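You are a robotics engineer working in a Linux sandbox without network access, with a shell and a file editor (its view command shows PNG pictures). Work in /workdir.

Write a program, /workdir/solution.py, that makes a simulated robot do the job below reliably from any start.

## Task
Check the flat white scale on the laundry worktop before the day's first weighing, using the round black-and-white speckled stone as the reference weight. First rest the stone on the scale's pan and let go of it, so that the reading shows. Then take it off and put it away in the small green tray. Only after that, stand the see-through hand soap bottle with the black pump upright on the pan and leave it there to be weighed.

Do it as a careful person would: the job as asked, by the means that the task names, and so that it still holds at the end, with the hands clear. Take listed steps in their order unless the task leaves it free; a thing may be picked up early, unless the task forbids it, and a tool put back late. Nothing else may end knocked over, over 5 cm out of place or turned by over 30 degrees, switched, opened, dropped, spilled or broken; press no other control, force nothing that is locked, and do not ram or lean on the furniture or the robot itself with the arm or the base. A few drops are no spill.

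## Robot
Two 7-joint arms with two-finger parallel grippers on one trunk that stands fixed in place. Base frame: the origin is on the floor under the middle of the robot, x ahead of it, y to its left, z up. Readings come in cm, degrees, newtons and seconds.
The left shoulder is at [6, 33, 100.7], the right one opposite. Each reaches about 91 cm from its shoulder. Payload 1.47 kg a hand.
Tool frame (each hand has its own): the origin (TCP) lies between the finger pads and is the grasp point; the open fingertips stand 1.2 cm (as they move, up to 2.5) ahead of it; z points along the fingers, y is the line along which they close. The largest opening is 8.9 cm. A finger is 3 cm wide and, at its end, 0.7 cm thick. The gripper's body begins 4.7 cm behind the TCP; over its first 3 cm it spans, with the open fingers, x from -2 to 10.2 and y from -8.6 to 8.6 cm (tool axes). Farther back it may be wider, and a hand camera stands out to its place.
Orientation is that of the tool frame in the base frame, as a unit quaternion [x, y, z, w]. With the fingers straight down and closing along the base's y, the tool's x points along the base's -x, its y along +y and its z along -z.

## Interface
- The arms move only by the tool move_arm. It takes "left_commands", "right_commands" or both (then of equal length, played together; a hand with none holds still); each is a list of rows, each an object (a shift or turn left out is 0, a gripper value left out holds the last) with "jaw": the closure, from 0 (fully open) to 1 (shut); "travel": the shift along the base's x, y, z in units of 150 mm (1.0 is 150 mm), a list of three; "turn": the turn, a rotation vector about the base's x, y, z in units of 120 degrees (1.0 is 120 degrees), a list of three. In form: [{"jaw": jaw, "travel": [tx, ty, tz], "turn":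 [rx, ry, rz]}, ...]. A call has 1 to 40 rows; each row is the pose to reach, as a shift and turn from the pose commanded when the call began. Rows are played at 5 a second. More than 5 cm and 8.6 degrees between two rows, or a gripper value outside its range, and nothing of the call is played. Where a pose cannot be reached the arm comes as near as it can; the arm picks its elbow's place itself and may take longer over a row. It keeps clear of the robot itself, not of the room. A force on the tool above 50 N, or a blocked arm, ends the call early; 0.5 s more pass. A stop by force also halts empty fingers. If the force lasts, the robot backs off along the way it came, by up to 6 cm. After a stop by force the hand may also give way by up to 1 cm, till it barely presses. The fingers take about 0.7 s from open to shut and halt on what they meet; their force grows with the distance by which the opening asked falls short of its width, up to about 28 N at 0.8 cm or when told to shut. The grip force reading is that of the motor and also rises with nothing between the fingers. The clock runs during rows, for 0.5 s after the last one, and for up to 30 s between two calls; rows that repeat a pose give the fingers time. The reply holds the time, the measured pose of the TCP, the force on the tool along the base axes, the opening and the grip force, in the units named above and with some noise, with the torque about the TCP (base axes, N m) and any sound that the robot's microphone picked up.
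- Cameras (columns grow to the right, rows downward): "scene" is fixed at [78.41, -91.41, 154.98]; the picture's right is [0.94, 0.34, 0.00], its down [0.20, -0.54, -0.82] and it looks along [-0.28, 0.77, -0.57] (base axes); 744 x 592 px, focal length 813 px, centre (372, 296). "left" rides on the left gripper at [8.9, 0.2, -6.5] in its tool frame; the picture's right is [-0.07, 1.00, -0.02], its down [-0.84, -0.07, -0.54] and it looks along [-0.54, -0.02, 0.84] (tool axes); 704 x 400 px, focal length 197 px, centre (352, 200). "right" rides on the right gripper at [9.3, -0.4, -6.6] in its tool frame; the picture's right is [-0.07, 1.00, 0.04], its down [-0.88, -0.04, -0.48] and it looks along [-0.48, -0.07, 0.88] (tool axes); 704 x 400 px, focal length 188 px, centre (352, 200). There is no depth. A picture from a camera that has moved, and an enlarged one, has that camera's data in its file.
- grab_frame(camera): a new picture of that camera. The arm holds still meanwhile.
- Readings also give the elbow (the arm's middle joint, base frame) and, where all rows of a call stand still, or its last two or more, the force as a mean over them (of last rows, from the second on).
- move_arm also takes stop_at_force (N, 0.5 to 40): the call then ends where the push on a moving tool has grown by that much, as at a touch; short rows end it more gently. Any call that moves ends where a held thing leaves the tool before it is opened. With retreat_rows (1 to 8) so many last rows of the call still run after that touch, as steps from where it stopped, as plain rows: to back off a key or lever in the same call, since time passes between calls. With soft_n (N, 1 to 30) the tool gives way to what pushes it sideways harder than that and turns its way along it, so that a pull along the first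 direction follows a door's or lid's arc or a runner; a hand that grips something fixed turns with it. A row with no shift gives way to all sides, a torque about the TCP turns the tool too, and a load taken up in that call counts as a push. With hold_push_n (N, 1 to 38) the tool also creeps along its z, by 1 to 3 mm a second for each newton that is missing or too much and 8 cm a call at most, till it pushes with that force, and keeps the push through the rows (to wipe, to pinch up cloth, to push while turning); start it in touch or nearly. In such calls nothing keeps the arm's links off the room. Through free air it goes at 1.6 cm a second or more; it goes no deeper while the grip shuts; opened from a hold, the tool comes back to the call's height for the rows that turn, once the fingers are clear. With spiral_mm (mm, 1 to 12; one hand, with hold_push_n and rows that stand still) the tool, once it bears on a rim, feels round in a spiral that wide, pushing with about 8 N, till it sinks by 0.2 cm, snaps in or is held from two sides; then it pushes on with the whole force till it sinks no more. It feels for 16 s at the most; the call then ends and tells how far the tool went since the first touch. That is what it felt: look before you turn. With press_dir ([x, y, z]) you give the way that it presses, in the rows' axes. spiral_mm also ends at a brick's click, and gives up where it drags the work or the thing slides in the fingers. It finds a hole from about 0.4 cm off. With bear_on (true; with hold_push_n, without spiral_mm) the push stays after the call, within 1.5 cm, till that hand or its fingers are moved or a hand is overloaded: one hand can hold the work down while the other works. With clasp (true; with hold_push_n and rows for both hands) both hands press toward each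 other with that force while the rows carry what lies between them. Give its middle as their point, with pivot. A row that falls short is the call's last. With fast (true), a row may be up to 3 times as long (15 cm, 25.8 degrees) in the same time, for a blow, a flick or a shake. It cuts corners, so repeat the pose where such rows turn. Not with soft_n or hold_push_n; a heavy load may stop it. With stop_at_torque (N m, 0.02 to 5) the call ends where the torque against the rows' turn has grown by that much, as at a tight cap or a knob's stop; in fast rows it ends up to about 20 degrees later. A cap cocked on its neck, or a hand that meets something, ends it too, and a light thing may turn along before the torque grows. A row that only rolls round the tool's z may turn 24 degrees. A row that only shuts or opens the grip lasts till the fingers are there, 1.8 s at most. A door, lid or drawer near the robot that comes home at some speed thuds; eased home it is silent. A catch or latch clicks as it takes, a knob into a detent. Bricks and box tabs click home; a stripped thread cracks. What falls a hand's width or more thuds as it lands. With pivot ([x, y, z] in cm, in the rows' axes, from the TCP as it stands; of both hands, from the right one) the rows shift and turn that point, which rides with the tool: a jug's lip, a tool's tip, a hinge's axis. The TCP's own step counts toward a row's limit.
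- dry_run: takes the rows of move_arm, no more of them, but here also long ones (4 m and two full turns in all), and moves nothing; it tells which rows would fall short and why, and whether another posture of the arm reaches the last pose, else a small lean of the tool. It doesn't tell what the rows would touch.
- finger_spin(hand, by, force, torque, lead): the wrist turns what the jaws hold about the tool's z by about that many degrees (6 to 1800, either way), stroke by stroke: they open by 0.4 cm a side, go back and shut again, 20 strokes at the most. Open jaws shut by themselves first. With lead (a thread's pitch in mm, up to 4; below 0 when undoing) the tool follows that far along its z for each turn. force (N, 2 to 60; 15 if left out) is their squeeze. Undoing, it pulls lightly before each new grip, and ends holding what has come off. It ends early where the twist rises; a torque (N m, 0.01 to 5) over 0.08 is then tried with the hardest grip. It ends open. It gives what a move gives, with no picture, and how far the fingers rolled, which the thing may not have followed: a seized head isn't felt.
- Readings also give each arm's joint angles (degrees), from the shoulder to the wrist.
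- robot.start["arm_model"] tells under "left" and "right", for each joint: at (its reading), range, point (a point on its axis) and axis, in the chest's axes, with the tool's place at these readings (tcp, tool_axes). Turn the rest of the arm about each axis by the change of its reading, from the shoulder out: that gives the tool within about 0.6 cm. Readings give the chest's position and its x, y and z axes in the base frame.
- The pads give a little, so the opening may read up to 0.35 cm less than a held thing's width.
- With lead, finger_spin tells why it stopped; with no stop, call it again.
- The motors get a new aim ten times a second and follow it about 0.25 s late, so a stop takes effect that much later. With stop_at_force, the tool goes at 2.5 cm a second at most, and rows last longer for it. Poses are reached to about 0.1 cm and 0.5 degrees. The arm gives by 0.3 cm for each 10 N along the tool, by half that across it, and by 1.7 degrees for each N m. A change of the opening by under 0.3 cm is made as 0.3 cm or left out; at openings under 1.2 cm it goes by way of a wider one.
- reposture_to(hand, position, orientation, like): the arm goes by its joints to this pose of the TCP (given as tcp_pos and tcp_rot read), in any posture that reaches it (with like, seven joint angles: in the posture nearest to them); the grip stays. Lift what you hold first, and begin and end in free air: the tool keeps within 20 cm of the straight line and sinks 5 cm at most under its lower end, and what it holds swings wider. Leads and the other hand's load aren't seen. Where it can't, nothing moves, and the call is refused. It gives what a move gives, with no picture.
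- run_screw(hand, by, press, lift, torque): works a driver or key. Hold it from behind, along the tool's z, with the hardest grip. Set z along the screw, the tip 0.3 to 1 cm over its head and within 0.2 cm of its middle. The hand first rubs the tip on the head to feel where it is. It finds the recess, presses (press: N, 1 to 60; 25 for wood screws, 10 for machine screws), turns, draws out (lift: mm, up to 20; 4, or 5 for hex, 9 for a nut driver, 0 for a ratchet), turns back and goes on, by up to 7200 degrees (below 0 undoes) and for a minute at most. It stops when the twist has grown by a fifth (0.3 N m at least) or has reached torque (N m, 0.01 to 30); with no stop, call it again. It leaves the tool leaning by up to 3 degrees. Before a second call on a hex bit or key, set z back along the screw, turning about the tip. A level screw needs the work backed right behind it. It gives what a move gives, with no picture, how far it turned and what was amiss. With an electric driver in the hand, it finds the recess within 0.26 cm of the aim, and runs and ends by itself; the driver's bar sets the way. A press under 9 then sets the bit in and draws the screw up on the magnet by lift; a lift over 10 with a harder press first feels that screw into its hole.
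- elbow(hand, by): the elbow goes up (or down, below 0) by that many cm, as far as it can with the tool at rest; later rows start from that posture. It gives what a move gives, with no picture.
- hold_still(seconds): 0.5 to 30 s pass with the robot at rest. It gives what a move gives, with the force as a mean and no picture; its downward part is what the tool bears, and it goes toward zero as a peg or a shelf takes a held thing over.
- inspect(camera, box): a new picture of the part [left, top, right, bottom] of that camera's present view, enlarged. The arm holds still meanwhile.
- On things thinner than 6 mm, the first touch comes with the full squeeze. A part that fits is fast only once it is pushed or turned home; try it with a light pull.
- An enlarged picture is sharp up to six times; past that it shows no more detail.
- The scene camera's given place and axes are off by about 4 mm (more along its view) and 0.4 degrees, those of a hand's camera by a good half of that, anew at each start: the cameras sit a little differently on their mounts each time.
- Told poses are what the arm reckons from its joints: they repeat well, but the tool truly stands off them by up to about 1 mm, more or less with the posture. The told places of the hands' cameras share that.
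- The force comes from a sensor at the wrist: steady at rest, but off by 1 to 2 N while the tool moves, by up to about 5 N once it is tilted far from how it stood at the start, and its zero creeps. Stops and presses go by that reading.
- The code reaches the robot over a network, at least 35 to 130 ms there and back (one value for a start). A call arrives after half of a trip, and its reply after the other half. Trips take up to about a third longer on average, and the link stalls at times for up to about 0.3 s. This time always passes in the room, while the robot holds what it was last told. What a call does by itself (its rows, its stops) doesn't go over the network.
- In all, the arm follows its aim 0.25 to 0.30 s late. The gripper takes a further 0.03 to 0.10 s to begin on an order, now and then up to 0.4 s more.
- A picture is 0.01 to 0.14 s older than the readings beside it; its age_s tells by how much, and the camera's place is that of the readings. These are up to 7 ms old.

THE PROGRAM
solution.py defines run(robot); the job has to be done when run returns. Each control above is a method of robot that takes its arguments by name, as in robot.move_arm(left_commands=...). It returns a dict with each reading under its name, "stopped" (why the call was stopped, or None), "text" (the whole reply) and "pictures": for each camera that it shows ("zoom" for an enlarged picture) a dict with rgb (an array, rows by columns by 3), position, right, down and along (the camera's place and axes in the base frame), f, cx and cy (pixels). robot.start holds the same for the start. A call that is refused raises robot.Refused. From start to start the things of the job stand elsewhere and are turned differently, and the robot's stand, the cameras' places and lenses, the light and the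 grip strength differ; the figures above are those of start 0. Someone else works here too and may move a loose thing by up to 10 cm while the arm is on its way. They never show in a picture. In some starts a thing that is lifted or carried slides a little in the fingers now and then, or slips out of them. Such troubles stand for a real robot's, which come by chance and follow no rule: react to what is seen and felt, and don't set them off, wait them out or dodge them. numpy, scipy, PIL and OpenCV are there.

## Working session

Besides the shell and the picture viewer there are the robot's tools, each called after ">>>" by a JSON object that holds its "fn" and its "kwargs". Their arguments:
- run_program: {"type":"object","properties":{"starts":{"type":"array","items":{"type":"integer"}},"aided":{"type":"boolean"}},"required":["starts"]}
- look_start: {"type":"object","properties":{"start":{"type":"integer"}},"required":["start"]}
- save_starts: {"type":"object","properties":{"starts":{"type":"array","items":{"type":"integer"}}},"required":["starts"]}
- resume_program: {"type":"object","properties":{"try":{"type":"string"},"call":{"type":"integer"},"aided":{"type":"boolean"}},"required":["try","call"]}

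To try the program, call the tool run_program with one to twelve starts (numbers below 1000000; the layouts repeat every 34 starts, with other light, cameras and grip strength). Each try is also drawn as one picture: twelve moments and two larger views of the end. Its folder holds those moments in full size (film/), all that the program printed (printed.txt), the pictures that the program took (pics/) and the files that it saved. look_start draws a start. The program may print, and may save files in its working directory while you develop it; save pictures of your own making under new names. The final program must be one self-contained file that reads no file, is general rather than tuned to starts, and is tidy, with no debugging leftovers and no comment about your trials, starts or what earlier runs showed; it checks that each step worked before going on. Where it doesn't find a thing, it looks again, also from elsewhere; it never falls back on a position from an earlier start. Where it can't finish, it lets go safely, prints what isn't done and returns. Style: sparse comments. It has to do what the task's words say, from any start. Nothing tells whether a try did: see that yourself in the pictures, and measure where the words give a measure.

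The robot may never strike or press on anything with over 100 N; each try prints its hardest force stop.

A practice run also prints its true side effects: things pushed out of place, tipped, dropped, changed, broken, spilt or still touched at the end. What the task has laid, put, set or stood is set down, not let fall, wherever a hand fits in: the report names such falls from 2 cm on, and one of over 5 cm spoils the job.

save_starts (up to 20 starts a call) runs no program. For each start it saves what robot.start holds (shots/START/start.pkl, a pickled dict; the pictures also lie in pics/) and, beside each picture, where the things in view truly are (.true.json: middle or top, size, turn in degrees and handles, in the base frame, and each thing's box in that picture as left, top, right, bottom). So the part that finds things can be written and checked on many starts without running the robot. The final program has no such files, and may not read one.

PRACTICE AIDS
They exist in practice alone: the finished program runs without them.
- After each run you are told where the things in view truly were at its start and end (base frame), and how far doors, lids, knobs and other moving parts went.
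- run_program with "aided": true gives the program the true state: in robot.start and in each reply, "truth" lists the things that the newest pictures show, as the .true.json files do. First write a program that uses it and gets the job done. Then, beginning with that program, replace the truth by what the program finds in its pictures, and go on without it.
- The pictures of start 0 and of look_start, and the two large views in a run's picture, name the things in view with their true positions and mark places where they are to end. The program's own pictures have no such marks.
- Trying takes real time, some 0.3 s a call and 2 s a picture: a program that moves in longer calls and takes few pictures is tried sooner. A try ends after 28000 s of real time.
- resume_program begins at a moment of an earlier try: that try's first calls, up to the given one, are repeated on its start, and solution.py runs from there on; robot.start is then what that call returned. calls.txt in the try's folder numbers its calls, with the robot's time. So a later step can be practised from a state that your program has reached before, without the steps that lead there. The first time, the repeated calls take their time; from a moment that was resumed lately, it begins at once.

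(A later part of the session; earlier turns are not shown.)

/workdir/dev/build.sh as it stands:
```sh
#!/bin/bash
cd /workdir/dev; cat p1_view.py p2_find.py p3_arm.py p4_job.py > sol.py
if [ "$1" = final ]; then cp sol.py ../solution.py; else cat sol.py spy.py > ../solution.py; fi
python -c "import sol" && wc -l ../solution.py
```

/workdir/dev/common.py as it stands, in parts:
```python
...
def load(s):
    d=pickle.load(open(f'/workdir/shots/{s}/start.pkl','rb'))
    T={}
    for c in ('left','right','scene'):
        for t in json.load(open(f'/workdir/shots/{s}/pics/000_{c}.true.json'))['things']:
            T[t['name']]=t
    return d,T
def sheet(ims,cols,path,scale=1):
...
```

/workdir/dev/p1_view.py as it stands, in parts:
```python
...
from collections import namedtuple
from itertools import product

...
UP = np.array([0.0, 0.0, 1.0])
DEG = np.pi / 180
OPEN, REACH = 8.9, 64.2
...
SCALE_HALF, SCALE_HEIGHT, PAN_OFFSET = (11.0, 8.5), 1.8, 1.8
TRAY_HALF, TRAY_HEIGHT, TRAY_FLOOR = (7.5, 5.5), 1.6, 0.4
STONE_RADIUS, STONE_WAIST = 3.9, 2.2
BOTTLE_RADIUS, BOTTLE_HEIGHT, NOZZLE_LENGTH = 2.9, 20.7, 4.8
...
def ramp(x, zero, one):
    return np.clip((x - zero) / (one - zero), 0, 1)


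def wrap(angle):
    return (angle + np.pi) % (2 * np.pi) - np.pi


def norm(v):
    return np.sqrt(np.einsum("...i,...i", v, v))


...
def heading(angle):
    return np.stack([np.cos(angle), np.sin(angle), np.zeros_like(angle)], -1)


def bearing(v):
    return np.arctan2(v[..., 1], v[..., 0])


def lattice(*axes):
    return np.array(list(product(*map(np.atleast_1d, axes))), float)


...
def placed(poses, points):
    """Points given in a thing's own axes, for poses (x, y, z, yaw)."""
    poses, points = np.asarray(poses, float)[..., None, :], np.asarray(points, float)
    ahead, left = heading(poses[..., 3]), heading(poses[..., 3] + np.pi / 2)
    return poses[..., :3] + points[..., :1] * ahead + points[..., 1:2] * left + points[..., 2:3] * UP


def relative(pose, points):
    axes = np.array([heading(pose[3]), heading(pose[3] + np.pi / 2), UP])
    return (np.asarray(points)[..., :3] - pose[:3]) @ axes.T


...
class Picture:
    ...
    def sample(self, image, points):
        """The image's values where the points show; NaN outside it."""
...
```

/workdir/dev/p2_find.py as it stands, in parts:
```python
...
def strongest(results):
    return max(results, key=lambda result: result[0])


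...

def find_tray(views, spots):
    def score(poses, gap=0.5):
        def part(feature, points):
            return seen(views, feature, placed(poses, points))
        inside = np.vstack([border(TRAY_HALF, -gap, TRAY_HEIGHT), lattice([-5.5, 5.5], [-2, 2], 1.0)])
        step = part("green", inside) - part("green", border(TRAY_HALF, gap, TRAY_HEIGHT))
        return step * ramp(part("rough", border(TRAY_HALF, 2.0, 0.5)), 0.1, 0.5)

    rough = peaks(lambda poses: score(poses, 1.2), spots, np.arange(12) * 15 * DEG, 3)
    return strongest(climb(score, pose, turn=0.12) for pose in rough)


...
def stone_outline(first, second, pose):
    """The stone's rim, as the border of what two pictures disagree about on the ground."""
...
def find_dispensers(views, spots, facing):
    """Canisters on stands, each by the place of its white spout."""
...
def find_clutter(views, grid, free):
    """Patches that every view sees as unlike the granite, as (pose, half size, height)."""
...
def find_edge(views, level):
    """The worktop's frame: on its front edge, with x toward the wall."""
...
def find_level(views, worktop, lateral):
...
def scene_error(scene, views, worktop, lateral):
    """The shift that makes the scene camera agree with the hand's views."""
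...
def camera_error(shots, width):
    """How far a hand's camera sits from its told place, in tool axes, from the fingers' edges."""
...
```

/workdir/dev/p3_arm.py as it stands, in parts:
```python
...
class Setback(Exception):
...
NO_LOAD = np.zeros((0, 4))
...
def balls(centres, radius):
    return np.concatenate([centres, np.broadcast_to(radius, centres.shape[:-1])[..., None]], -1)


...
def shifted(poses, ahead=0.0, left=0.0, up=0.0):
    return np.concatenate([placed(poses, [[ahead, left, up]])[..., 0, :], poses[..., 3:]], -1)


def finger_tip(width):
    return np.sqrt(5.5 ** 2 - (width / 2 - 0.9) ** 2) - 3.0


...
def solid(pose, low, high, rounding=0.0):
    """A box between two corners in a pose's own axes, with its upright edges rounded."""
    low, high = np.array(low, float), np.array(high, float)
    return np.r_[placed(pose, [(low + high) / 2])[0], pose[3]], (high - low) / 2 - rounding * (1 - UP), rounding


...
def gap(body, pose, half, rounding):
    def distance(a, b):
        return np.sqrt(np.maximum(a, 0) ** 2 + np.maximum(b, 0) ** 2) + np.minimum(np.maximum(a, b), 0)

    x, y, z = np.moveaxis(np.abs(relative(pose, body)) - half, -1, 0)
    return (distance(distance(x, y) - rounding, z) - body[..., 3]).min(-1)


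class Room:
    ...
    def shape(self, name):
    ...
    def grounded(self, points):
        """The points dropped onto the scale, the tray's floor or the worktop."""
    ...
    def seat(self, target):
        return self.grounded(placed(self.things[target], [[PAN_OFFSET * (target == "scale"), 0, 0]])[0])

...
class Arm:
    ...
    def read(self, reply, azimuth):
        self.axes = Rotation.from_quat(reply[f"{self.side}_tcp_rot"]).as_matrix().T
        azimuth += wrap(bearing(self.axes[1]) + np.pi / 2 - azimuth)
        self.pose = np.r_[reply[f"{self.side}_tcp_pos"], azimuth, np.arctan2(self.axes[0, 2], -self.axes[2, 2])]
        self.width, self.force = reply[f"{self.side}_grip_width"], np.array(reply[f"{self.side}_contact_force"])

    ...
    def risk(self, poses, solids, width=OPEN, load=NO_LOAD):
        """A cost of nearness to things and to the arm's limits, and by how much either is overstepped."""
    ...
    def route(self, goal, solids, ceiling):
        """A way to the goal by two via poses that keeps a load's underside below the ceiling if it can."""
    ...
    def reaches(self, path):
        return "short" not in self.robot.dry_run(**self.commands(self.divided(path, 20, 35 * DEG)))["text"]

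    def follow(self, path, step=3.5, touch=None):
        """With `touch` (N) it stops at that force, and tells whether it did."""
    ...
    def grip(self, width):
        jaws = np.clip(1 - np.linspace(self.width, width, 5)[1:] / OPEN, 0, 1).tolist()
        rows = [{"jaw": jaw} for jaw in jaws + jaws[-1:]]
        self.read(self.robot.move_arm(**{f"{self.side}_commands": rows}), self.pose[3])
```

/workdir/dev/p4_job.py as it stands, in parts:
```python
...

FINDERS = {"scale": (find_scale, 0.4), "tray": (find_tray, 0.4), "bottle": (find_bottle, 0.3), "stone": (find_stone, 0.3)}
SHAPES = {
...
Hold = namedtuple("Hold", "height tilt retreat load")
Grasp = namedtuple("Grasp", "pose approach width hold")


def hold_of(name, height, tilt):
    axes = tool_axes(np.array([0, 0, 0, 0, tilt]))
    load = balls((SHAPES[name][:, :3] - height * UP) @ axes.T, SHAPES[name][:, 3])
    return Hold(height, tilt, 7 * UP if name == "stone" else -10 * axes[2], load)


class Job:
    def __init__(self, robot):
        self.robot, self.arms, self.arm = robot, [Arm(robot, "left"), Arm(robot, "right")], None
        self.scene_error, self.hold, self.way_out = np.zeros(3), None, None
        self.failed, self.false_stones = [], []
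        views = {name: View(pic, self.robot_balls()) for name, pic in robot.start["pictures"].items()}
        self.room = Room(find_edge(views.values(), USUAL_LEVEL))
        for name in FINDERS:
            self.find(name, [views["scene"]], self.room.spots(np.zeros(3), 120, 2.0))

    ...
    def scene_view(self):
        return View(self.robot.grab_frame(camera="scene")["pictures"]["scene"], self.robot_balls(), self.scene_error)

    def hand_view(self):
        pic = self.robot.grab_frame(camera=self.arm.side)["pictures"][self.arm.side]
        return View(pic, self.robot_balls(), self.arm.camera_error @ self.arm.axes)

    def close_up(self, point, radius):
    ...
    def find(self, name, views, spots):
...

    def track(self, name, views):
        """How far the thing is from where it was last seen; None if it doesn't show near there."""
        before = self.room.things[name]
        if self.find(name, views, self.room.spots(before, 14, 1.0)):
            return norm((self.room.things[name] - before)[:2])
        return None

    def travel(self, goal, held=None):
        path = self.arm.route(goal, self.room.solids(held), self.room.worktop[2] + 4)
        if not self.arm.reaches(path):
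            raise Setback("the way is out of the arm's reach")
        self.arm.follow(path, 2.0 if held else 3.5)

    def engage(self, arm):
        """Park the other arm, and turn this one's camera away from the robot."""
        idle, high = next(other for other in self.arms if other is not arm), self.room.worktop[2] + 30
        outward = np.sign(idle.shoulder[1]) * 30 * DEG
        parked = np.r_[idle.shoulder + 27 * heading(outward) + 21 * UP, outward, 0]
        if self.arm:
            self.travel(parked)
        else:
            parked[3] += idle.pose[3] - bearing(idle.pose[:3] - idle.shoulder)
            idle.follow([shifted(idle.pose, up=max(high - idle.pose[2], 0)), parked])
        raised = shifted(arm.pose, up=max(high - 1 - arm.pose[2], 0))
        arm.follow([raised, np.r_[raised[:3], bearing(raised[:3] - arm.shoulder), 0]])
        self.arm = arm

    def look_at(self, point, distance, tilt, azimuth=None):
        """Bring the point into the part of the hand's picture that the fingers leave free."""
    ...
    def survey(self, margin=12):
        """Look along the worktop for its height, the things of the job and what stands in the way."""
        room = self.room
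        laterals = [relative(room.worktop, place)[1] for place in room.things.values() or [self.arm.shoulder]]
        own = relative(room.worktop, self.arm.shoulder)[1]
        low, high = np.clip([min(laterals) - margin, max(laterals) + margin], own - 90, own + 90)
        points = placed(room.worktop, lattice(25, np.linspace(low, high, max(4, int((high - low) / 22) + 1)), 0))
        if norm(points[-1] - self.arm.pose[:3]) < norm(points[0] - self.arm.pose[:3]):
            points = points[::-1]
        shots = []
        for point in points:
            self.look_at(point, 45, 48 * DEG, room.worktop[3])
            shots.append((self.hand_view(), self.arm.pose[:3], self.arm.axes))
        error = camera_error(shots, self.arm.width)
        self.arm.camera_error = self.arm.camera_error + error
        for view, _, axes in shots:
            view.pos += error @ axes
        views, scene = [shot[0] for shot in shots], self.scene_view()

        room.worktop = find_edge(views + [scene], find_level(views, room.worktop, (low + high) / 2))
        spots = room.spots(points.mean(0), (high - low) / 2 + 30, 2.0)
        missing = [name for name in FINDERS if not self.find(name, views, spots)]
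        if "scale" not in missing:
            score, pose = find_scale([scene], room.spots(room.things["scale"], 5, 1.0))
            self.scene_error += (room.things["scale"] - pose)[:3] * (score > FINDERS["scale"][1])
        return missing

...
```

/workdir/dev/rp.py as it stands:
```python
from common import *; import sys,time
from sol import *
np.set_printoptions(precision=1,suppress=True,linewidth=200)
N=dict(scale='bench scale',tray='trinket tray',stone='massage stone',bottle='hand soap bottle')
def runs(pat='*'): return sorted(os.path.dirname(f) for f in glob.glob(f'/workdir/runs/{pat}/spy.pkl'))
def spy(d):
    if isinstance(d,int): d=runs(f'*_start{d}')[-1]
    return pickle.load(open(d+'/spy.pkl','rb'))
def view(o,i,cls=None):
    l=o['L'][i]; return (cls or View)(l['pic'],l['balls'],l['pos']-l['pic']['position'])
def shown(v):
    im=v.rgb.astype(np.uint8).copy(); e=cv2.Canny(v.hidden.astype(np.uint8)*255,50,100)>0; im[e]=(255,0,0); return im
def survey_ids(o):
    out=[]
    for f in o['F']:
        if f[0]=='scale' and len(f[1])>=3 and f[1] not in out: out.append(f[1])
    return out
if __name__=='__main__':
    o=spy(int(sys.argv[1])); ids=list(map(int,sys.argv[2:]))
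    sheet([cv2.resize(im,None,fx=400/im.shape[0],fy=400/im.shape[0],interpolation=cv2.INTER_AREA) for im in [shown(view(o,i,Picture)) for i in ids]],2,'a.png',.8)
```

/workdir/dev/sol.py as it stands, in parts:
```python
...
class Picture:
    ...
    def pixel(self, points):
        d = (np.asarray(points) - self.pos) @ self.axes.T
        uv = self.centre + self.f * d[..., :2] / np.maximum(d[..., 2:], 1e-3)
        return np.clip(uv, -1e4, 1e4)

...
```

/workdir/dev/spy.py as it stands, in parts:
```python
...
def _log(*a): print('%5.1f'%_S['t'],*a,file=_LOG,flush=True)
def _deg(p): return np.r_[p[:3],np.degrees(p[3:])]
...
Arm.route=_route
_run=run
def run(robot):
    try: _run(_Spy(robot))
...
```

View /workdir/dev/a.png

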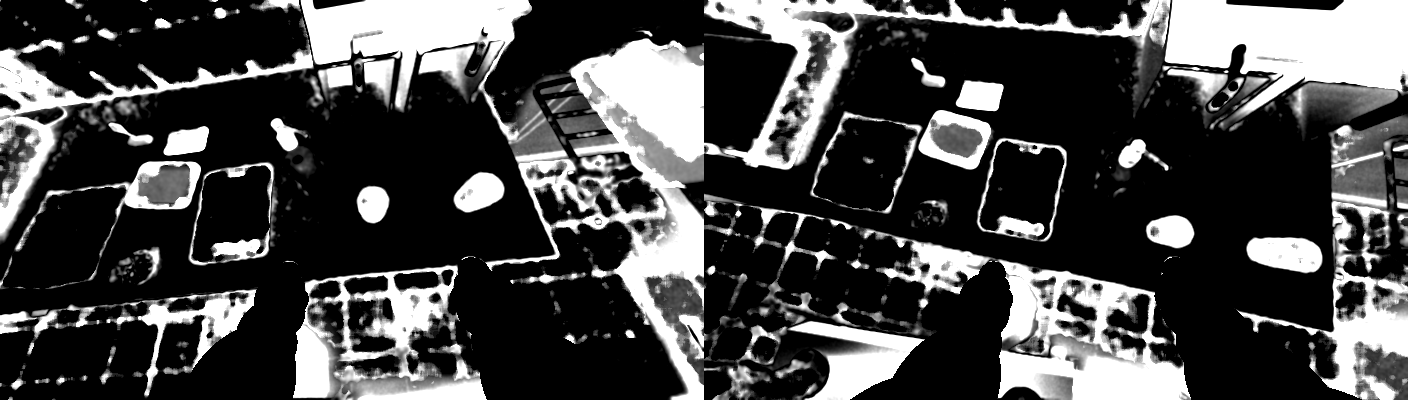

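```bash
cd /workdir/dev && python - <<'EOF'
s=open('p4_job.py').read()
s=s.replace('''Grasp = namedtuple("Grasp", "pose approach width hold")
''','''Grasps = namedtuple("Grasps", "poses widths costs approach hold")
''')
s=s.replace('''class Job:
''','''def stone_grasps(rim):
    """Grips across the stone's waist, with the fingertips just off the ground."""
    azimuths = np.arange(36) * 10 * DEG
    across = heading(azimuths + np.pi / 2)
    extent = (rim - rim.mean(0)) @ across.T
    widths, middles = np.ptp(extent, axis=0), rim.mean(0) + across * (extent.max(0) + extent.min(0))[:, None] / 2
    along = (rim - rim.mean(0)) @ heading(azimuths).T
    middles += heading(azimuths) * (along.max(0) + along.min(0))[:, None] / 2
    for tilt, (spare, extra) in product(np.array([0, 10, 20, 30, 40, 48, 56]) * DEG, [(0.45, 0), (0.85, 4.5)]):
        height = spare + finger_tip(widths.min()) * np.cos(tilt) + 1.5 * np.sin(tilt)
        poses = np.c_[middles + (height - STONE_WAIST) * UP, azimuths, np.full(36, tilt)]
        costs = extra + 4 * tilt ** 2 + 5 * (widths - widths.min()) + 10 * (widths - widths.min()) ** 2
        yield Grasps(poses, widths, costs, 7 * UP, hold_of("stone", height, tilt))


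def bottle_grasps(pose, lying):
    """Grips below the bottle's shoulder, at tilts that keep the hand and its camera off the pump."""
    for tilt in np.array([66, 72] if lying else [52, 57, 62, 67]) * DEG:
        hold = hold_of("bottle", 12.4, tilt)
        if lying:
            poses, approach = lattice(*placed(pose, [[hold.height, 0, 3.1]])[0], pose[3], tilt - np.pi / 2), 9 * UP
        else:
            poses, approach = lattice(*pose[:3] + hold.height * UP, np.arange(36) * 10 * DEG, tilt), hold.retreat
        yield Grasps(poses, np.full(len(poses), 2.1 * BOTTLE_RADIUS), 100 * (tilt - 59 * DEG) ** 2, approach, hold)


class Job:
''')
a=s.index("    def track("); b=s.index("    def travel(")
s=s[:a]+'''    def track(self, name, views, tolerance=0.0):
        """How far the thing is from where it was last seen; None if it doesn't show near there."""
        before = self.room.things[name]
        if not self.find(name, views, self.room.spots(before, 14, 1.0)):
            return None
        shift = norm((self.room.things[name] - before)[:2])
        if shift < tolerance:
            self.room.things[name] = before
        return shift * (shift >= tolerance)

    def refresh(self, views, but):
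        return {name: self.track(name, views, 1.5) for name in FINDERS if name != but}

'''+s[b:]
a=s.index("        room.worktop = find_edge(views + [scene]")
s=s[:a]+'''        lateral = (low + high) / 2
        room.worktop = find_edge(views + [scene], find_level(views, room.worktop, lateral))
        self.scene_error += scene_error(scene, views, room.worktop, lateral)
        spots = room.spots(points.mean(0), (high - low) / 2 + 30, 2.0)
        found = [name for name in FINDERS if self.find(name, views, spots)]
        self.map_obstacles(views, lateral)
        return found

    def map_obstacles(self, views, lateral):
        room = self.room
        spots = placed(room.worktop, lattice(np.arange(16, 50, 1.5), lateral + np.arange(-80, 80, 1.5), 0))
        room.dispensers = [pose for score, pose in find_dispensers(views, spots, room.worktop[3]) if score > 0.42]
        grid = placed(room.worktop, lattice(np.arange(3, 53, 0.5), lateral + np.arange(-60, 60, 0.5), 0))
        free = room.grounded(grid)[:, 2] == room.worktop[2]
        for part in (part for name in room.things for part in room.shape(name)):
            free &= gap(balls(grid[:, None], 0), *part) > 1.5
        room.clutter = [solid(pose, (*-half - 0.5, -5), (*half + 0.5, top + 1 if top < 12 else 25), 0.5 + half.min() / 2)
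                        for pose, half, top in find_clutter(views, grid.reshape(100, -1, 3), free.reshape(100, -1))]

    def search(self, names):
        for margin in (12, 25, 50):
            found = self.survey(margin)
            names = [name for name in names if name not in found]
            if not names:
                return
        raise Setback(f"the {names[0]} is not to be seen")

    def locate(self, name):
        """See the thing from close by, wherever it has got to."""
        for _ in range(4):
            foot = self.room.things[name][:3]
            if name == "stone":
                self.look_at(foot, 21, 20 * DEG)
            elif self.room.lying:
                self.look_at(placed(self.room.things[name], [[10, 0, 0]])[0], 28, 25 * DEG)
            else:
                self.look_at(foot + 10 * UP, 29, 58 * DEG)
            views = [self.hand_view(), self.scene_view()]
            self.refresh(views, name)
            shift = self.track(name, views[:1])
            if shift is None and self.track(name, views[1:]) in (None, 0):
                self.search([name])
            elif shift is not None and shift < 3:
                return
        raise Setback(f"the {name} doesn't show clearly")

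    def measure_stone(self):
        pose, middle, pictures = self.room.things["stone"], self.arm.pose, []
        for left in (-2.5, 2.5):
            self.arm.follow([shifted(middle, left=left)])
            pictures.append(self.close_up(pose[:3], 8.5))
        sharpness, rim = stone_outline(*pictures, pose)
        if sharpness < 0.35:
            raise Setback("the stone's outline is unclear")
        self.room.things["stone"] = np.r_[(rim.max(0) + rim.min(0))[:2] / 2, pose[2:]]
        return rim

    def rate(self, arm, poses, way, solids):
        """The cost of working at these poses and of the straight way in and out."""
        steps = np.stack([shifted(poses, *way * share) for share in (0, 0.3, 0.65, 1)])
        cost, excess = arm.risk(steps, solids)
        cost = (cost[0] + cost.mean(0)) / 2 + 1000 * (excess.max(0) > 0.8)
        for pose in self.failed:
            cost += 20 * ramp(norm((poses - pose) * [1, 1, 1, 12, 12]), 6, 1)
        return cost

    def placements(self, arm, hold, seat, solids):
        poses = lattice(*seat + hold.height * UP, bearing(seat - arm.shoulder) + np.arange(-12, 13) * 10 * DEG, hold.tilt)
        return poses, self.rate(arm, poses, hold.retreat, solids)

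    def choose_grasp(self, name, families, seat):
        solids = self.room.solids(name)
        for _ in range(8):
            options = []
            for arm, grasps in product(self.arms, families):
                poses, radial = grasps.poses.copy(), bearing(grasps.poses[0, :3] - arm.shoulder)
                poses[:, 3] = radial + wrap(poses[:, 3] - radial)
                ends, end_costs = self.placements(arm, grasps.hold, seat, solids)
                costs = grasps.costs + self.rate(arm, poses, grasps.approach, solids) + 15 * (arm is not self.arm)
                costs = costs[:, None] + end_costs + 0.5 * np.abs(poses[:, 3:4] - ends[:, 3])
                i, k = np.unravel_index(costs.argmin(), costs.shape)
                options.append((-costs[i, k], arm, grasps, poses[i], grasps.widths[i], ends[k]))
            merit, arm, grasps, pose, width, end = strongest(options)
            if merit < -1000:
                break
            if arm is not self.arm:
                self.engage(arm)
                raise Setback(f"the {name} is better reached by the {arm.side} arm")
            way = [shifted(pose, *grasps.approach), pose]
            if arm.reaches(way + [shifted(pose, up=4), shifted(end, up=3), end, shifted(end, *grasps.hold.retreat)]):
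                return grasps, pose, width
            self.failed.append(end if arm.reaches(way) else pose)
        raise Setback(f"no safe grasp of the {name}")

    def pick(self, name, target):
        room, arm = self.room, self.arm
        families = stone_grasps(self.measure_stone()) if name == "stone" else bottle_grasps(room.things[name], room.lying)
        place = room.things[name]
        grasps, pose, width = self.choose_grasp(name, list(families), room.seat(target))
        self.travel(shifted(pose, *grasps.approach))
        self.way_out = grasps.approach
        for share, step, touch in ((0.6, 1.5, None), (0, 0.5, 5)):
            if self.track(name, [self.hand_view()], 1.8) != 0:
                raise Setback(f"the {name} is no longer where it was")
            if arm.follow([shifted(pose, *grasps.approach * share)], step, touch) and norm((arm.pose - pose)[:3]) > 0.5:
                self.failed.append(pose)
                raise Setback(f"the hand met something on its way to the {name}")
        empty = arm.force[2]
        arm.grip(0)
        if abs(arm.width - width) > 1.1:
            raise Setback(f"the fingers missed the {name}")
        arm.load, self.held = grasps.hold.load, Held(name, grasps.hold, arm.width, place[:3])
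        arm.follow([shifted(arm.pose, up=1.5)], 0.5)
        if empty - arm.force[2] < 1.2:
            raise Setback(f"the {name} didn't come up")

    def carry(self, seat):
        """Bring what is held to just above the seat, and give the pose at which it will touch."""
        name, hold = self.held[:2]
        for _ in range(4):
            poses, costs = self.placements(self.arm, hold, seat, self.room.solids(name))
            pose = poses[np.argmin(costs + 0.5 * np.abs(poses[:, 3] - self.arm.pose[3]))]
            try:
                self.travel(shifted(pose, up=self.room.worktop[2] + CARRY_HEIGHT - seat[2]))
                return pose
            except Setback:
                if not self.holding():
                    raise Setback(f"the {name} slipped from the fingers") from None
                self.failed.append(pose)
        raise Setback(f"no way to carry the {name}")

    def holding(self):
        self.arm.settle()
        return self.held is not None and self.arm.width > self.held.width - 1.5

    def set_down(self, pose):
        arm = self.arm
        for force in (3.5, 5):
            arm.follow([shifted(pose, up=-1.5)], 0.25, force)
            if arm.pose[2] < pose[2] + 0.5:
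                break
        self.way_out = self.held.hold.retreat
        self.let_go()

    def let_go(self):
        arm = self.arm
        if self.held:
            self.room.things[self.held.name] = np.r_[self.room.grounded(arm.pose[:3]), 0]
            self.room.lying &= self.held.name != "bottle"
        arm.grip(min(self.held.width + 1.1, OPEN) if self.held and self.held.name == "stone" else OPEN)
        way, arm.load, self.held, self.way_out = self.way_out, NO_LOAD, None, None
        if way is not None:
            arm.follow([shifted(arm.pose, *way)], 1.2)
            arm.grip(OPEN)

    def put(self, name, target):
        self.refresh([self.hand_view(), self.scene_view()], name)
        for _ in range(3):
            pose = self.carry(self.room.seat(target))
            if not self.refresh([self.hand_view(), self.scene_view()], name)[target]:
                break
        self.set_down(pose)

    def free_hand(self):
        """Put back what is still held, and back away."""
        with suppress(Setback, self.robot.Refused):
            if self.holding():
                pose = np.r_[self.room.grounded(self.arm.pose[:3]) + self.held.hold.height * UP, self.arm.pose[3:]]
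                with suppress(Setback):
                    pose = self.carry(self.held.origin)
                self.set_down(np.r_[self.arm.pose[:2], pose[2], self.arm.pose[3:]])
            else:
                self.let_go()

    def rests_on(self, name, target):
        offset = relative(np.r_[self.room.seat(target), self.room.things[target][3]], self.room.things[name])
        return (np.abs(offset[:2]) < LEEWAY[target]).all() and not (name == "bottle" and self.room.lying)

    def await_reading(self):
        scale = self.room.things["scale"]
        display = placed(scale, [DISPLAY])[0]
        for turn in (0, 0.6, -0.6):
            self.look_at(display, 32, 40 * DEG, scale[3] + turn)
            self.robot.hold_still(seconds=2)
            if shows_weight(self.close_up(display, 5), scale):
                return
        print("The scale's display could not be read.")

    def transfer(self, name, target):
        for _ in range(ATTEMPTS):
            try:
                if not self.surveyed:
                    self.search(list(FINDERS))
                    self.surveyed = True
                self.locate(name)
                if self.rests_on(name, target):
                    return self.await_reading() if target == "scale" else None
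                self.pick(name, target)
                self.put(name, target)
            except (Setback, self.robot.Refused) as setback:
                print(f"Trying again: {setback}.")
                self.free_hand()
        raise Setback("too many setbacks")


def run(robot):
    job = Job(robot)
    places = np.array([pose[:3] for pose in job.room.things.values()] or [job.room.worktop[:3]])
    job.engage(min(job.arms, key=lambda arm: np.median(norm(places - arm.shoulder))))
    job.transfer("stone", "scale")
    job.transfer("stone", "tray")
    job.surveyed = False
    job.transfer("bottle", "scale")
    print("Done.")
'''
s=s.replace('''    def travel(self, goal, held=None):
        path = self.arm.route(goal, self.room.solids(held), self.room.worktop[2] + 4)
''','''    def travel(self, goal):
        path = self.arm.route(goal, self.room.solids(self.held and self.held.name), self.room.worktop[2] + CARRY_HEIGHT)
''').replace("2.0 if held else 3.5","1.3 if self.held else 3.5")
s=s.replace("self.scene_error, self.hold, self.way_out = np.zeros(3), None, None","self.scene_error, self.held, self.way_out, self.surveyed = np.zeros(3), None, None, False")
s=s.replace("        self.arm = arm\n","        self.arm, self.surveyed = arm, False\n")
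s=s.replace('Grasps = namedtuple','Held = namedtuple("Held", "name hold width origin")\nGrasps = namedtuple')
s=s.replace("FINDERS = ","ATTEMPTS, CARRY_HEIGHT = 10, 4.0\nLEEWAY = {\"scale\": (3.5, 3.5), \"tray\": (3.8, 2.0)}\nFINDERS = ",1)
open('p4_job.py','w').write(s)
s=open('p1_view.py').read()
s=s.replace("from itertools","from contextlib import suppress\nfrom itertools").replace("TRAY_HALF, TRAY_HEIGHT, T","DISPLAY = (-8.4, 0.25, SCALE_HEIGHT)\nTRAY_HALF, TRAY_HEIGHT, T",1)
open('p1_view.py','w').write(s)
s=open('p2_find.py').read()
s=s.replace('''def find_tray(''','''def shows_weight(picture, scale):
    """Whether the writing in the display is wider than "0 g"."""
    cells = lattice(np.linspace(-0.8, 0.8, 17), np.linspace(-3.2, 3.2, 65), 0) + DISPLAY
    light = picture.sample(np.where(picture.hidden, np.nan, picture.light), placed(scale, cells)).reshape(17, 65)
    inked = np.flatnonzero((light < np.median(light) - 0.3).sum(0) >= 2)
    return len(inked) > 0 and np.ptp(inked) > 34


def find_tray(''')
open('p2_find.py','w').write(s)
s=open('p3_arm.py').read()
s+='''
    def settle(self):
        self.read(self.robot.hold_still(seconds=0.5), self.pose[3])
'''
open('p3_arm.py','w').write(s)
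s=open('spy.py').read()
s=s.replace("_run=run\n","""_cg=Job.choose_grasp
def _choose(s,*a):
    g,p,w=_cg(s,*a); _log('GRASP',_deg(p),'w %.2f h %.2f'%(w,g.hold.height),'rate',s.rate(s.arm,p[None],g.approach,s.room.solids(a[0]))); return g,p,w
Job.choose_grasp=_choose
_print=print
def print(*a,**k):
    _print(*a,**k)
    if not k: _log('PRINT',*a)
_run=run
""")
open('spy.py','w').write(s)
EOF
./build.sh
```

```text
1065 ../solution.py
```

>>> {"fn": "run_program", "kwargs": {"starts": [1], "aided": true}}

```text
start 1: the program ran to its end; ended at 156 s after 142 calls; force stops 0; side effects: none; picture: runs/013_start1/film.png
truly, at the start (base frame, cm): massage stone middle [45.2, -36.8, 93.2], turned 137.0 degrees; bench scale pan top [37.2, -67.2, 92.7], turned -128.0 degrees; trinket tray middle [60.2, -54.6, 91.7], turned -139.0 degrees; hand soap bottle middle [28.8, -84.4, 100.1], turned 55.0 degrees; bench scale tare button middle [25.6, -65.1, 92.9], slid to -0.0 (shut 0.0, open 0.2); bench scale middle [35.8, -66.1, 91.8], turned -128.0 degrees; hand soap pump middle [29.7, -84.7, 111.0], slid to -0.0 (shut 0.0, open 1.1); refill beaker middle [14.0, -74.0, 94.7], turned 43.0 degrees
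truly, at the end (base frame, cm): massage stone middle [60.6, -55.0, 93.6], turned 162.0 degrees; bench scale pan top [37.2, -67.2, 92.7], turned -128.0 degrees; trinket tray middle [60.2, -54.6, 91.7], turned -139.0 degrees; hand soap bottle middle [36.8, -67.1, 101.9], turned 62.0 degrees; hand soap pump middle [37.7, -67.3, 112.8], slid to -0.0 (shut 0.0, open 1.1); bench scale tare button middle [25.6, -65.1, 92.9], slid to -0.0 (shut 0.0, open 0.2); refill beaker middle [14.0, -74.0, 94.7], turned 43.0 degrees; bench scale middle [35.8, -66.1, 91.8], turned -128.0 degrees; shampoo canister tap middle [27.5, -90.2, 112.4], turned to 0.0 degrees (shut 0.0, open 90.0); refill beaker middle [-0.5, -87.7, 94.7], turned 43.0 degrees
truly, parts that move: bench scale tare button slides from 0 (shut) to 2 (open) mm: -0 at the start, -0 to -0 on the way, -0 at the end; hand soap pump slides from 0 (shut) to 11 (open) mm: -0 at the start, -0 to -0 on the way, -0 at the end; shampoo canister tap turns from 0 (shut) to 90 (open) degrees: 0 at the start, 0 to 0 on the way, 0 at the end; shower gel canister tap turns from 0 (shut) to 90 (open) degrees: 0 at the start, 0 to 0 on the way, 0 at the end; laundry unit third top drawer slides from 0 (shut) to 390 (open) mm: 0 at the start, 0 to 0 on the way, 0 at the end; laundry unit third third drawer slides from 0 (shut) to 390 (open) mm: 0 at the start, 0 to 0 on the way, 0 at the end
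Done.
```

```bash
cd /workdir && cat $(ls -d runs/* | tail -1)/log.txt | grep -v route | cut -c1-130 | sed 's/ q .*//; s/  */ /g'
```

```text
 0.0 find scale () [0] 0.97 [ 37. -65.8 90. 322.5] err [1.16, 0.3, -0.9]
 0.0 find tray () [0] 0.75 [ 60.7 -55.2 90. 40.7] err [0.49, -0.62, -0.9]
 0.0 find bottle () [0] 0.97 [ 30.5 -84.5 90. 0. ] err [1.67, -0.08, -0.9]
 0.0 find stone () [0] 0.69 [ 45. -38.1 90. 0. ] err [-0.17, -1.26, -0.9]
 4.6 move l 16 [ 29.3 46.6 121.7] F [0.1, -0.2, 0.0] w 8.87
 9.6 move r 22 [ 29.9 -44.2 119. ] F [-0.3, -0.1, 0.0] w 8.87
 12.9 move r 12 [ 47.3 -27.3 118.6] F [-1.1, -0.9, 0.5] w 8.87
 15.1 move r 6 [ 37.6 -37.8 118.6] F [-0.6, -0.8, 1.0] w 8.87
 20.1 move r 19 [ 13.2 -63. 118.6] F [-1.3, -0.9, 0.3] w 8.87
 23.1 move r 6 [ 2.7 -71.8 118.7] F [-0.8, -0.9, 0.7] w 8.87
 23.1 find scale () [3, 4, 5, 6] 0.93 [ 35.5 -65.2 91.1 322.9] err [-0.3, 0.92, 0.2]
 23.1 find tray () [3, 4, 5, 6] 0.77 [ 59.7 -53.8 91.1 41.1] err [-0.46, 0.76, 0.2]
 23.1 find bottle () [3, 4, 5, 6] 0.73 [ 28.5 -83.8 91.1 0. ] err [-0.26, 0.59, 0.2]
 23.1 find stone () [3, 4, 5, 6] 0.52 [ 45.9 -36.5 91.1 0. ] err [0.71, 0.27, 0.2]
 31.1 move r 22 [ 41.8 -31.7 102.9] F [-0.4, -0.7, 0.3] w 8.87
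 31.1 find scale () [8, 9] 0.96 [ 35.5 -65.2 91.1 323.2] err [-0.28, 0.86, 0.2]
 31.1 find tray () [8, 9] 0.74 [ 58.8 -54.9 91.1 41.1] err [-1.43, -0.34, 0.2]
 31.1 find bottle () [8, 9] 0.98 [ 28.8 -83.8 91.1 0. ] err [-0.01, 0.61, 0.2]
 31.1 find stone () [8] 0.91 [ 45.6 -36.6 91.1 0. ] err [0.44, 0.21, 0.2]
 32.7 move r 1 [ 39.9 -33.3 102.9] F [-0.7, -0.5, 0.6] w 8.87
 33.8 move r 2 [ 43.8 -30.1 102.9] F [-0.3, -0.7, 0.4] w 8.87
 33.8 outline 0.84 w 7.23 8.32 [ 45.5 -36.2 93.3] [0.3, 0.59, 0.1]
 33.8 GRASP [ 45.3 -36. 93.3 -60. 0. ] w 7.25 h 2.23 rate [1.8]
 37.0 move r 4 [ 45.3 -36.1 100.4] F [-0.3, -0.1, -0.1] w 8.87
 37.0 find stone () [12] 0.69 [ 45.4 -36.4 91.1 0. ] err [0.19, 0.38, 0.2]
 38.2 move r 2 [ 45.3 -35.9 97.5] F [0.1, 0.1, 0.5] w 8.87
 38.2 find stone () [13] 0.53 [ 45.5 -36.5 91.1 0. ] err [0.26, 0.31, 0.2]
 40.8 move r 9 [ 45.3 -36. 93.3] F [-0.2, 0.2, 0.2] w 8.87
 42.8 TRUE massage stone [45.5, -36.6, 93.2] 137.0 0 [90.9, 95.4]
 42.8 move r 5 [ 45.3 -36. 93.3] F [0.2, -0.2, 0.1] w 7.41
 44.3 TRUE massage stone [45.6, -36.6, 94.5] 137.0 4 [91.9, 97.1]
 44.3 move r 4 [ 45.4 -36. 94.8] F [-0.3, 0.1, -3.4] w 7.41
 44.3 find scale () [14, 15] 0.97 [ 35.5 -65.2 91.1 323.2] err [-0.28, 0.86, 0.2]
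 44.3 find tray () [14, 15] 0.75 [ 58.7 -54.9 91.1 41.1] err [-1.5, -0.34, 0.2]
 44.3 find bottle () [14, 15] 0.98 [ 28.8 -83.8 91.1 0. ] err [-0.01, 0.61, 0.2]
 51.2 TRUE massage stone [37.2, -66.9, 96.8] 140.0 6 [94.1, 99.6]
 51.2 move r 27 [ 36.9 -66.3 97.3] F [0.0, 0.1, -2.7] w 7.41
 51.2 find scale () [16, 17] 0.96 [ 35.7 -65.2 91.1 323.9] err [-0.09, 0.86, 0.2]
 51.2 find tray () [16, 17] 0.91 [ 59.3 -55. 91.1 41.1] err [-0.93, -0.35, 0.2]
 51.2 find bottle () [16, 17] 0.98 [ 28.9 -83.7 91.1 0. ] err [0.11, 0.67, 0.2]
 54.2 TRUE massage stone [37.2, -66.8, 95.2] 140.0 6 [92.5, 98.0]
 54.2 move r 15 [ 36.9 -66.3 95.7] F [-0.3, -0.4, -2.5] w 7.41
 55.5 move r 9 [ 37. -66.3 95.7] F [-0.3, -0.1, -2.4] w 7.41
 57.3 TRUE massage stone [37.1, -67.0, 95.0] 143.0 0 [92.7, 97.2]
 57.3 move r 5 [ 36.9 -66.3 95.7] F [-0.2, 0.1, 0.2] w 8.53
 59.1 move r 6 [ 36.8 -66.2 102.7] F [-0.1, 0.0, 0.0] w 8.53
 60.7 move r 5 [ 36.9 -66.2 102.6] F [-0.2, 0.1, 0.1] w 8.84
 62.9 move r 6 [ 35.5 -60.1 104.7] F [-0.2, -0.5, 0.5] w 8.84
 62.9 find scale () [18, 19] 0.89 [ 35.6 -65.4 91.1 322.5] err [-0.17, 0.73, 0.2]
 62.9 find tray () [18, 19] 0.90 [ 60.2 -54.2 91.1 41.2] err [-0.03, 0.38, 0.2]
 62.9 find bottle () [18, 19] 0.98 [ 28.8 -83.8 91.1 0. ] err [-0.01, 0.61, 0.2]
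 62.9 find stone () [18] 0.69 [ 38. -66.8 92.9 0. ] err [0.95, 0.25, 0.2]
 67.1 move r 13 [ 18.8 -59.1 114.2] F [-1.2, -0.6, -0.2] w 8.84
 72.0 move r 6 [ 32. -65. 104.7] F [-0.9, 0.1, -0.3] w 8.84
 72.0 find scale () [21, 22] 0.88 [ 35.4 -65.1 91.1 324.3] err [-0.41, 1.05, 0.2]
 72.0 find tray () [21, 22] 0.99 [ 58.9 -54.8 91.1 41.1] err [-1.26, -0.17, 0.2]
 72.0 find bottle () [21, 22] 0.99 [ 28.2 -83.9 91.1 0. ] err [-0.64, 0.48, 0.2]
 72.0 find stone () [21] 0.79 [ 37.2 -66.7 92.9 0. ] err [0.08, 0.29, 0.2]
 73.4 move r 1 [ 31.3 -67.4 104.7] F [-0.8, -0.4, 0.2] w 8.84
 74.5 move r 2 [ 32.6 -62.6 104.7] F [-0.7, -0.5, 0.2] w 8.84
 74.5 outline 0.84 w 7.54 8.83 [ 37. -66.4 95.1] [-0.13, 0.62, 0.1]
 74.5 GRASP [ 37.1 -66.2 95.3 -70. 10. ] w 7.54 h 2.38 rate [1.8]
 77.8 move r 9 [ 37.2 -66.2 102.3] F [-0.3, -0.1, 0.5] w 8.84
 77.8 find stone () [25] 0.66 [ 37.6 -66.3 92.9 0. ] err [0.52, 0.73, 0.2]
 79.0 move r 2 [ 37. -66.2 99.5] F [-0.2, -0.1, 0.5] w 8.84
 79.0 find stone () [26] 0.61 [ 37.7 -66.4 92.9 0. ] err [0.64, 0.6, 0.2]
 81.6 move r 9 [ 37.1 -66.2 95.2] F [-0.3, -0.1, 0.5] w 8.84
 83.5 move r 5 [ 37.1 -66.2 95.2] F [0.0, 0.1, 0.7] w 7.55
 84.9 TRUE massage stone [37.0, -67.1, 96.2] 143.0 3 [93.7, 98.7]
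 84.9 move r 4 [ 37.1 -66.2 96.7] F [-0.2, -0.2, -2.9] w 7.45
 84.9 find scale () [27, 28] 0.95 [ 35.7 -65.4 91.1 322.5] err [-0.09, 0.67, 0.2]
 84.9 find tray () [27, 28] 0.74 [ 60.4 -54. 91.1 40.3] err [0.16, 0.63, 0.2]
 84.9 find bottle () [27, 28] 0.98 [ 27.8 -84. 91.1 0. ] err [-1.0, 0.44, 0.2]
 90.8 TRUE massage stone [60.4, -55.0, 97.1] 163.0 3 [94.6, 99.5]
 90.8 move r 22 [ 60.2 -54.2 97.6] F [-0.5, -0.4, -3.0] w 7.45
 90.8 find scale () [29, 30] 0.92 [ 35.3 -65.3 91.1 321.4] err [-0.47, 0.8, 0.2]
 90.8 find tray () [29, 30] 0.79 [ 59.9 -53.9 91.1 41.1] err [-0.31, 0.67, 0.2]
 90.8 find bottle () [29, 30] 0.98 [ 28.8 -83.8 91.1 0. ] err [-0.01, 0.61, 0.2]
 95.3 TRUE massage stone [60.4, -55.0, 93.7] 163.0 3 [91.2, 96.1]
 95.3 move r 21 [ 60.2 -54.2 94.2] F [-0.2, 0.0, -1.4] w 7.45
 96.9 TRUE massage stone [60.6, -55.0, 93.6] 162.0 0 [91.3, 95.8]
 96.9 move r 5 [ 60.2 -54.2 94.1] F [-0.4, 0.0, 0.4] w 8.6
 98.7 move r 6 [ 60.1 -54.2 101.1] F [-0.5, -0.3, 0.2] w 8.6
100.3 move r 5 [ 60.1 -54.2 101.1] F [-0.4, -0.3, 0.2] w 8.87
102.0 move r 3 [ 55.2 -50.5 103.3] F [-0.7, -0.5, 0.5] w 8.87
102.0 find scale () [31, 32] 0.96 [ 35.3 -65.4 91.1 322.2] err [-0.47, 0.73, 0.2]
102.0 find tray () [31, 32] 0.68 [ 59.9 -53.8 91.1 41.6] err [-0.26, 0.83, 0.2]
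102.0 find bottle () [31, 32] 0.98 [ 29. -83.7 91.1 0. ] err [0.22, 0.67, 0.2]
102.0 find stone () [31] 0.81 [ 61. -54.5 91.5 0. ] err [0.39, 0.53, 0.2]
105.7 move r 10 [ 47.8 -27.7 119.8] F [-1.3, -1.2, 0.4] w 8.87
108.0 move r 6 [ 37.4 -37.8 119.7] F [-1.0, -1.0, 1.3] w 8.87
113.1 move r 20 [ 12.3 -62.4 119.6] F [-1.3, -1.0, 0.4] w 8.87
115.5 move r 6 [ 1.4 -70.7 119.7] F [-0.7, -1.0, 0.7] w 8.87
115.5 find scale () [33, 34, 35, 36] 0.93 [ 35.3 -65.6 90.9 322.2] err [-0.49, 0.54, 0.0]
115.5 find tray () [33, 34, 35, 36] 0.67 [ 59.7 -54. 90.9 41.1] err [-0.5, 0.62, 0.0]
115.5 find bottle () [33, 34, 35, 36] 0.75 [ 28.4 -83.8 90.9 0. ] err [-0.4, 0.6, 0.0]
115.5 find stone () [33, 34, 35, 36] 0.34 [ 62.1 -54.6 91.3 0. ] err [1.49, 0.42, 0.0]
119.2 move r 6 [ 14.5 -73.6 112.6] F [-1.5, -1.1, 0.6] w 8.87
119.2 find scale () [38, 39] 0.68 [ 35.1 -65.7 90.9 323.2] err [-0.65, 0.36, 0.0]
119.2 find tray () [38, 39] 0.50 [ 58.6 -54.8 90.9 45.4] err [-1.63, -0.19, 0.0]
119.2 find stone () [38, 39] 0.69 [ 59.5 -55.8 91.3 0. ] err [-1.14, -0.83, 0.0]
119.2 find bottle () [38] 0.84 [ 28.9 -84.1 90.9 0. ] err [0.09, 0.31, 0.0]
119.2 GRASP [ 28.9 -84.1 103.3 -90. 62. ] w 6.09 h 12.40 rate [0.8]
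122.8 move r 10 [ 28.8 -75.3 108. ] F [0.2, -0.9, 1.4] w 8.87
122.8 find bottle () [40] 0.67 [ 29.3 -84.3 90.9 0. ] err [0.49, 0.11, 0.0]
124.2 move r 3 [ 29. -78.8 106.1] F [0.0, -0.4, 1.5] w 8.87
124.2 find bottle () [41] 0.57 [ 28.7 -84.7 90.9 0. ] err [-0.07, -0.27, 0.0]
127.5 move r 12 [ 28.9 -84. 103.2] F [-0.1, -1.0, 1.3] w 8.87
129.5 move r 5 [ 28.9 -84. 103.3] F [-1.4, -1.4, 1.6] w 6.32
130.9 TRUE hand soap bottle [29.0, -84.3, 101.6] 55.0 0 [92.4, 110.7]
130.9 move r 4 [ 28.9 -84. 104.7] F [-0.2, -0.9, -2.0] w 6.32
130.9 find scale () [42, 43] 0.97 [ 35.3 -65.6 90.9 322.8] err [-0.47, 0.48, 0.0]
130.9 find tray () [42, 43] 0.09 [ 72.1 -47.9 90.9 39.8] err [11.92, 6.69, 0.0]
130.9 find stone () [42, 43] 0.11 [ 73.2 -61.4 90.9 0. ] err [12.62, -6.37, -0.4]
135.9 TRUE hand soap bottle [36.8, -67.0, 104.1] 58.0 0 [95.0, 113.3]
135.9 move r 17 [ 36.7 -66.7 107.3] F [-0.2, -0.8, -2.3] w 6.32
135.9 find scale () [44, 45] 0.97 [ 35.3 -65.5 90.9 323.2] err [-0.47, 0.61, 0.0]
135.9 find tray () [44, 45] 0.18 [ 67.3 -56.6 90.9 15.9] err [7.07, -1.96, 0.0]
135.9 find stone () [44, 45] 0.19 [ 64.1 -60.3 90.9 0. ] err [3.45, -5.28, -0.4]
139.3 TRUE hand soap bottle [36.8, -67.0, 101.9] 62.0 0 [92.7, 111.1]
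139.3 move r 15 [ 36.7 -66.7 105.1] F [0.0, -0.7, -1.2] w 6.26
141.3 move r 5 [ 36.8 -66.7 105.1] F [0.0, -0.8, 1.5] w 8.87
143.8 move r 9 [ 36.3 -57.8 109.8] F [-0.2, -1.1, 1.4] w 8.87
145.4 move r 5 [ 36.3 -57.8 109.8] F [-0.1, -1.0, 1.6] w 8.87
147.9 move r 4 [ 37.5 -49.7 114.4] F [-0.2, -0.7, 1.2] w 8.87
147.9 find scale () [46, 47] 0.93 [ 35.5 -65.8 90.9 321.1] err [-0.28, 0.3, 0.0]
147.9 find tray () [46, 47] 0.64 [ 59.9 -54. 90.9 40.7] err [-0.28, 0.57, 0.0]
147.9 find stone () [46, 47] 0.52 [ 62.4 -54.1 91.3 0. ] err [1.79, 0.94, 0.0]
147.9 find bottle () [46] 0.81 [ 37.2 -67. 92.7 0. ] err [0.36, 0.07, 0.0]
153.7 move r 17 [ 18.7 -59.2 114.1] F [-0.9, -0.4, 0.0] w 8.87
156.2 PRINT Done.
156.2 cpu 17.476342514
```

```bash
cd /workdir/dev && cat > t_c2.py <<'EOF'
from rp import *
np.set_printoptions(precision=2)
ims=[]
for s in sys.argv[1:]:
    o=spy(int(s)); d,_=load(int(s)); ids=survey_ids(o)[0]
    side='right'; R0=Rotation.from_quat(d[side+'_tcp_rot']).as_matrix().T; p0=d['pictures'][side]
    C=R0@(np.array(p0['position'])-d[side+'_tcp_pos']); A=np.array([p0['right'],p0['down'],p0['along']])@R0.T
    for i in ids[:2]+[ids[-1]+2]:
        l=o['L'][i]; P=Picture(l['pic']); axes=A.T@P.axes; tcp=P.pos-C@axes
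        e=axes@(l['pos']-P.pos); print(s,i,C,p0['f'],'applied',e,'single',camera_error([(P,tcp,axes)],8.87))
    k=4; im=cv2.resize(P.rgb.astype(np.uint8),None,fx=k,fy=k,interpolation=cv2.INTER_CUBIC); im=np.uint8(255*(im/255.)**.55)
    for err,col in ((0,(255,0,0)),(e,(0,255,0))):
        for y in (-4.44,4.44):
            uv=(P.pixel(tcp+(np.array([[-1.5,y,-2.5],[-1.5,y,1.2],[1.5,y,1.2],[1.5,y,-2.5]])-err)@axes)+.5)*k
            cv2.polylines(im,[np.int32(uv)],True,col,1)
    ims.append(im[200*k:360*k,200*k:500*k])
sheet(ims,1,'a.png',.8)
EOF
python t_c2.py 0 1
```

```text
0 3 [ 9.24 -0.4  -6.49] 187.5 applied [-0.03 -0.1   0.52] single [ 0.23 -0.48  0.38]
0 4 [ 9.24 -0.4  -6.49] 187.5 applied [-0.03 -0.1   0.52] single [ 0.71 -0.4  -0.8 ]
0 8 [ 9.24 -0.4  -6.49] 187.5 applied [-0.03 -0.1   0.52] single [0.35 0.14 0.14]
1 3 [ 9.42  0.37 -6.84] 201.8 applied [-0.17 -0.66 -0.64] single [-0.15 -0.68 -0.64]
1 4 [ 9.42  0.37 -6.84] 201.8 applied [-0.17 -0.66 -0.64] single [0.41 0.2  0.06]
1 8 [ 9.42  0.37 -6.84] 201.8 applied [-0.17 -0.66 -0.64] single [-0.33 -0.7  -0.48]
```

View /workdir/dev/a.png

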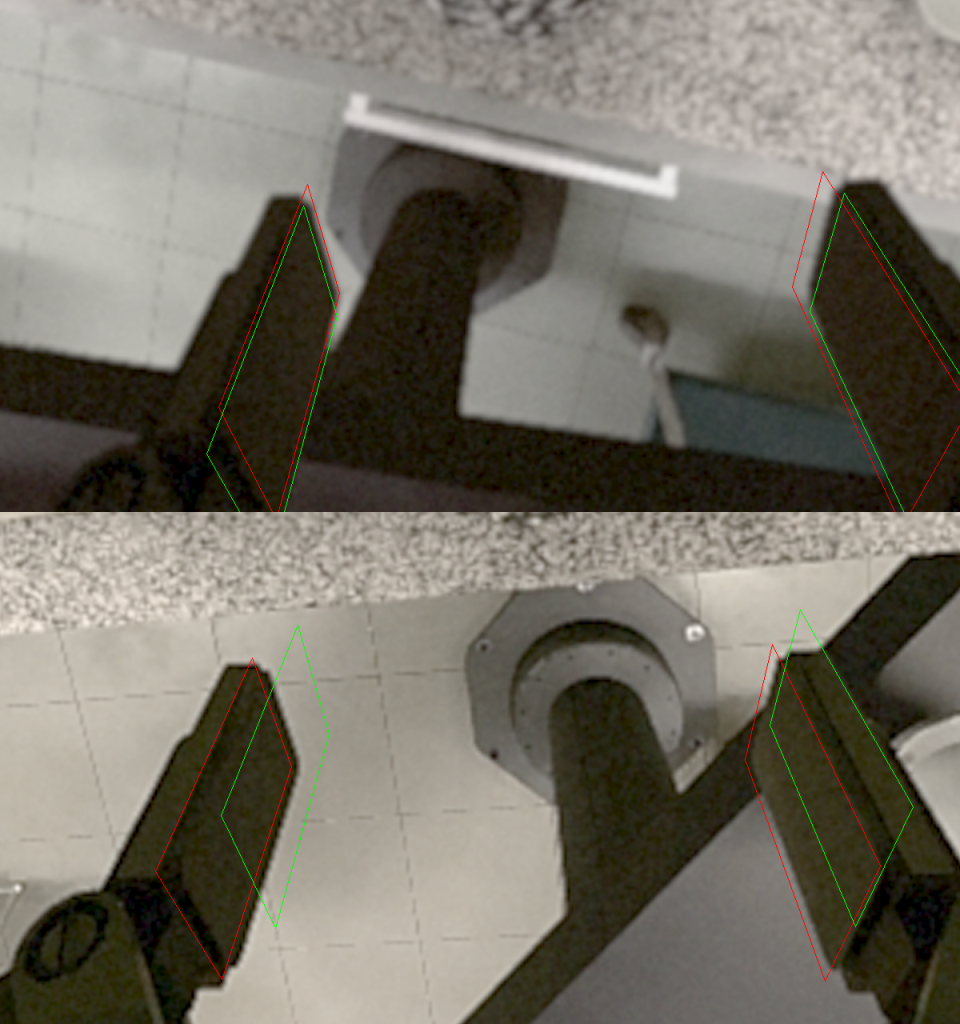

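```bash
cd /workdir/dev && cat t_cal.py | head -40
```

```text
from t_find import *
np.set_printoptions(precision=2,suppress=True,linewidth=200)
for s,o in surveys().items():
    side=o['side']; sh={}
    for k in ('st-36','st-18','st0','st18','stone0','stone1'):
        r=o['R'][k]; sh[k]=(View(o['P'][k],balls(r,side)) if k[:3]!='sto' else Picture(o['P'][k]),np.array(r[side+'_tcp_pos']),Rotation.from_quat(r[side+'_tcp_rot']).as_matrix())
    e=camera_error(list(sh.values())[:4],8.89); e1=camera_error(list(sh.values())[:1],8.89); out=[]
    t=o['T']['massage stone']; SP=np.r_[t['centre'],t['yaw']*DEG]
    for use in (0,1):
        for v,p,R in sh.values(): v.pos=v.pos+use*R@e
        V=[x[0] for x in list(sh.values())[:4]]
        W=find_edge(V,90.); lat=relative(W,o['T']['bench scale pan']['top'])[1]; W[2]=find_level(V,W,lat)
        pose=np.r_[SP[:2]+[.7,-.8],W[2],0]
        for _ in range(2): q,ol=stone_outline([sh['stone0'][0]],pose); pose=outline_pose(ol)
        l=relative(SP,ol); out+=[W[2]-o['z'],*((l.max(0)+l.min(0))/2)[:2]]
    print(s,e,e1,np.array(out),round(q,2),np.array([np.ptp(l@heading(a*DEG)) for a in range(0,180,30)]))
```

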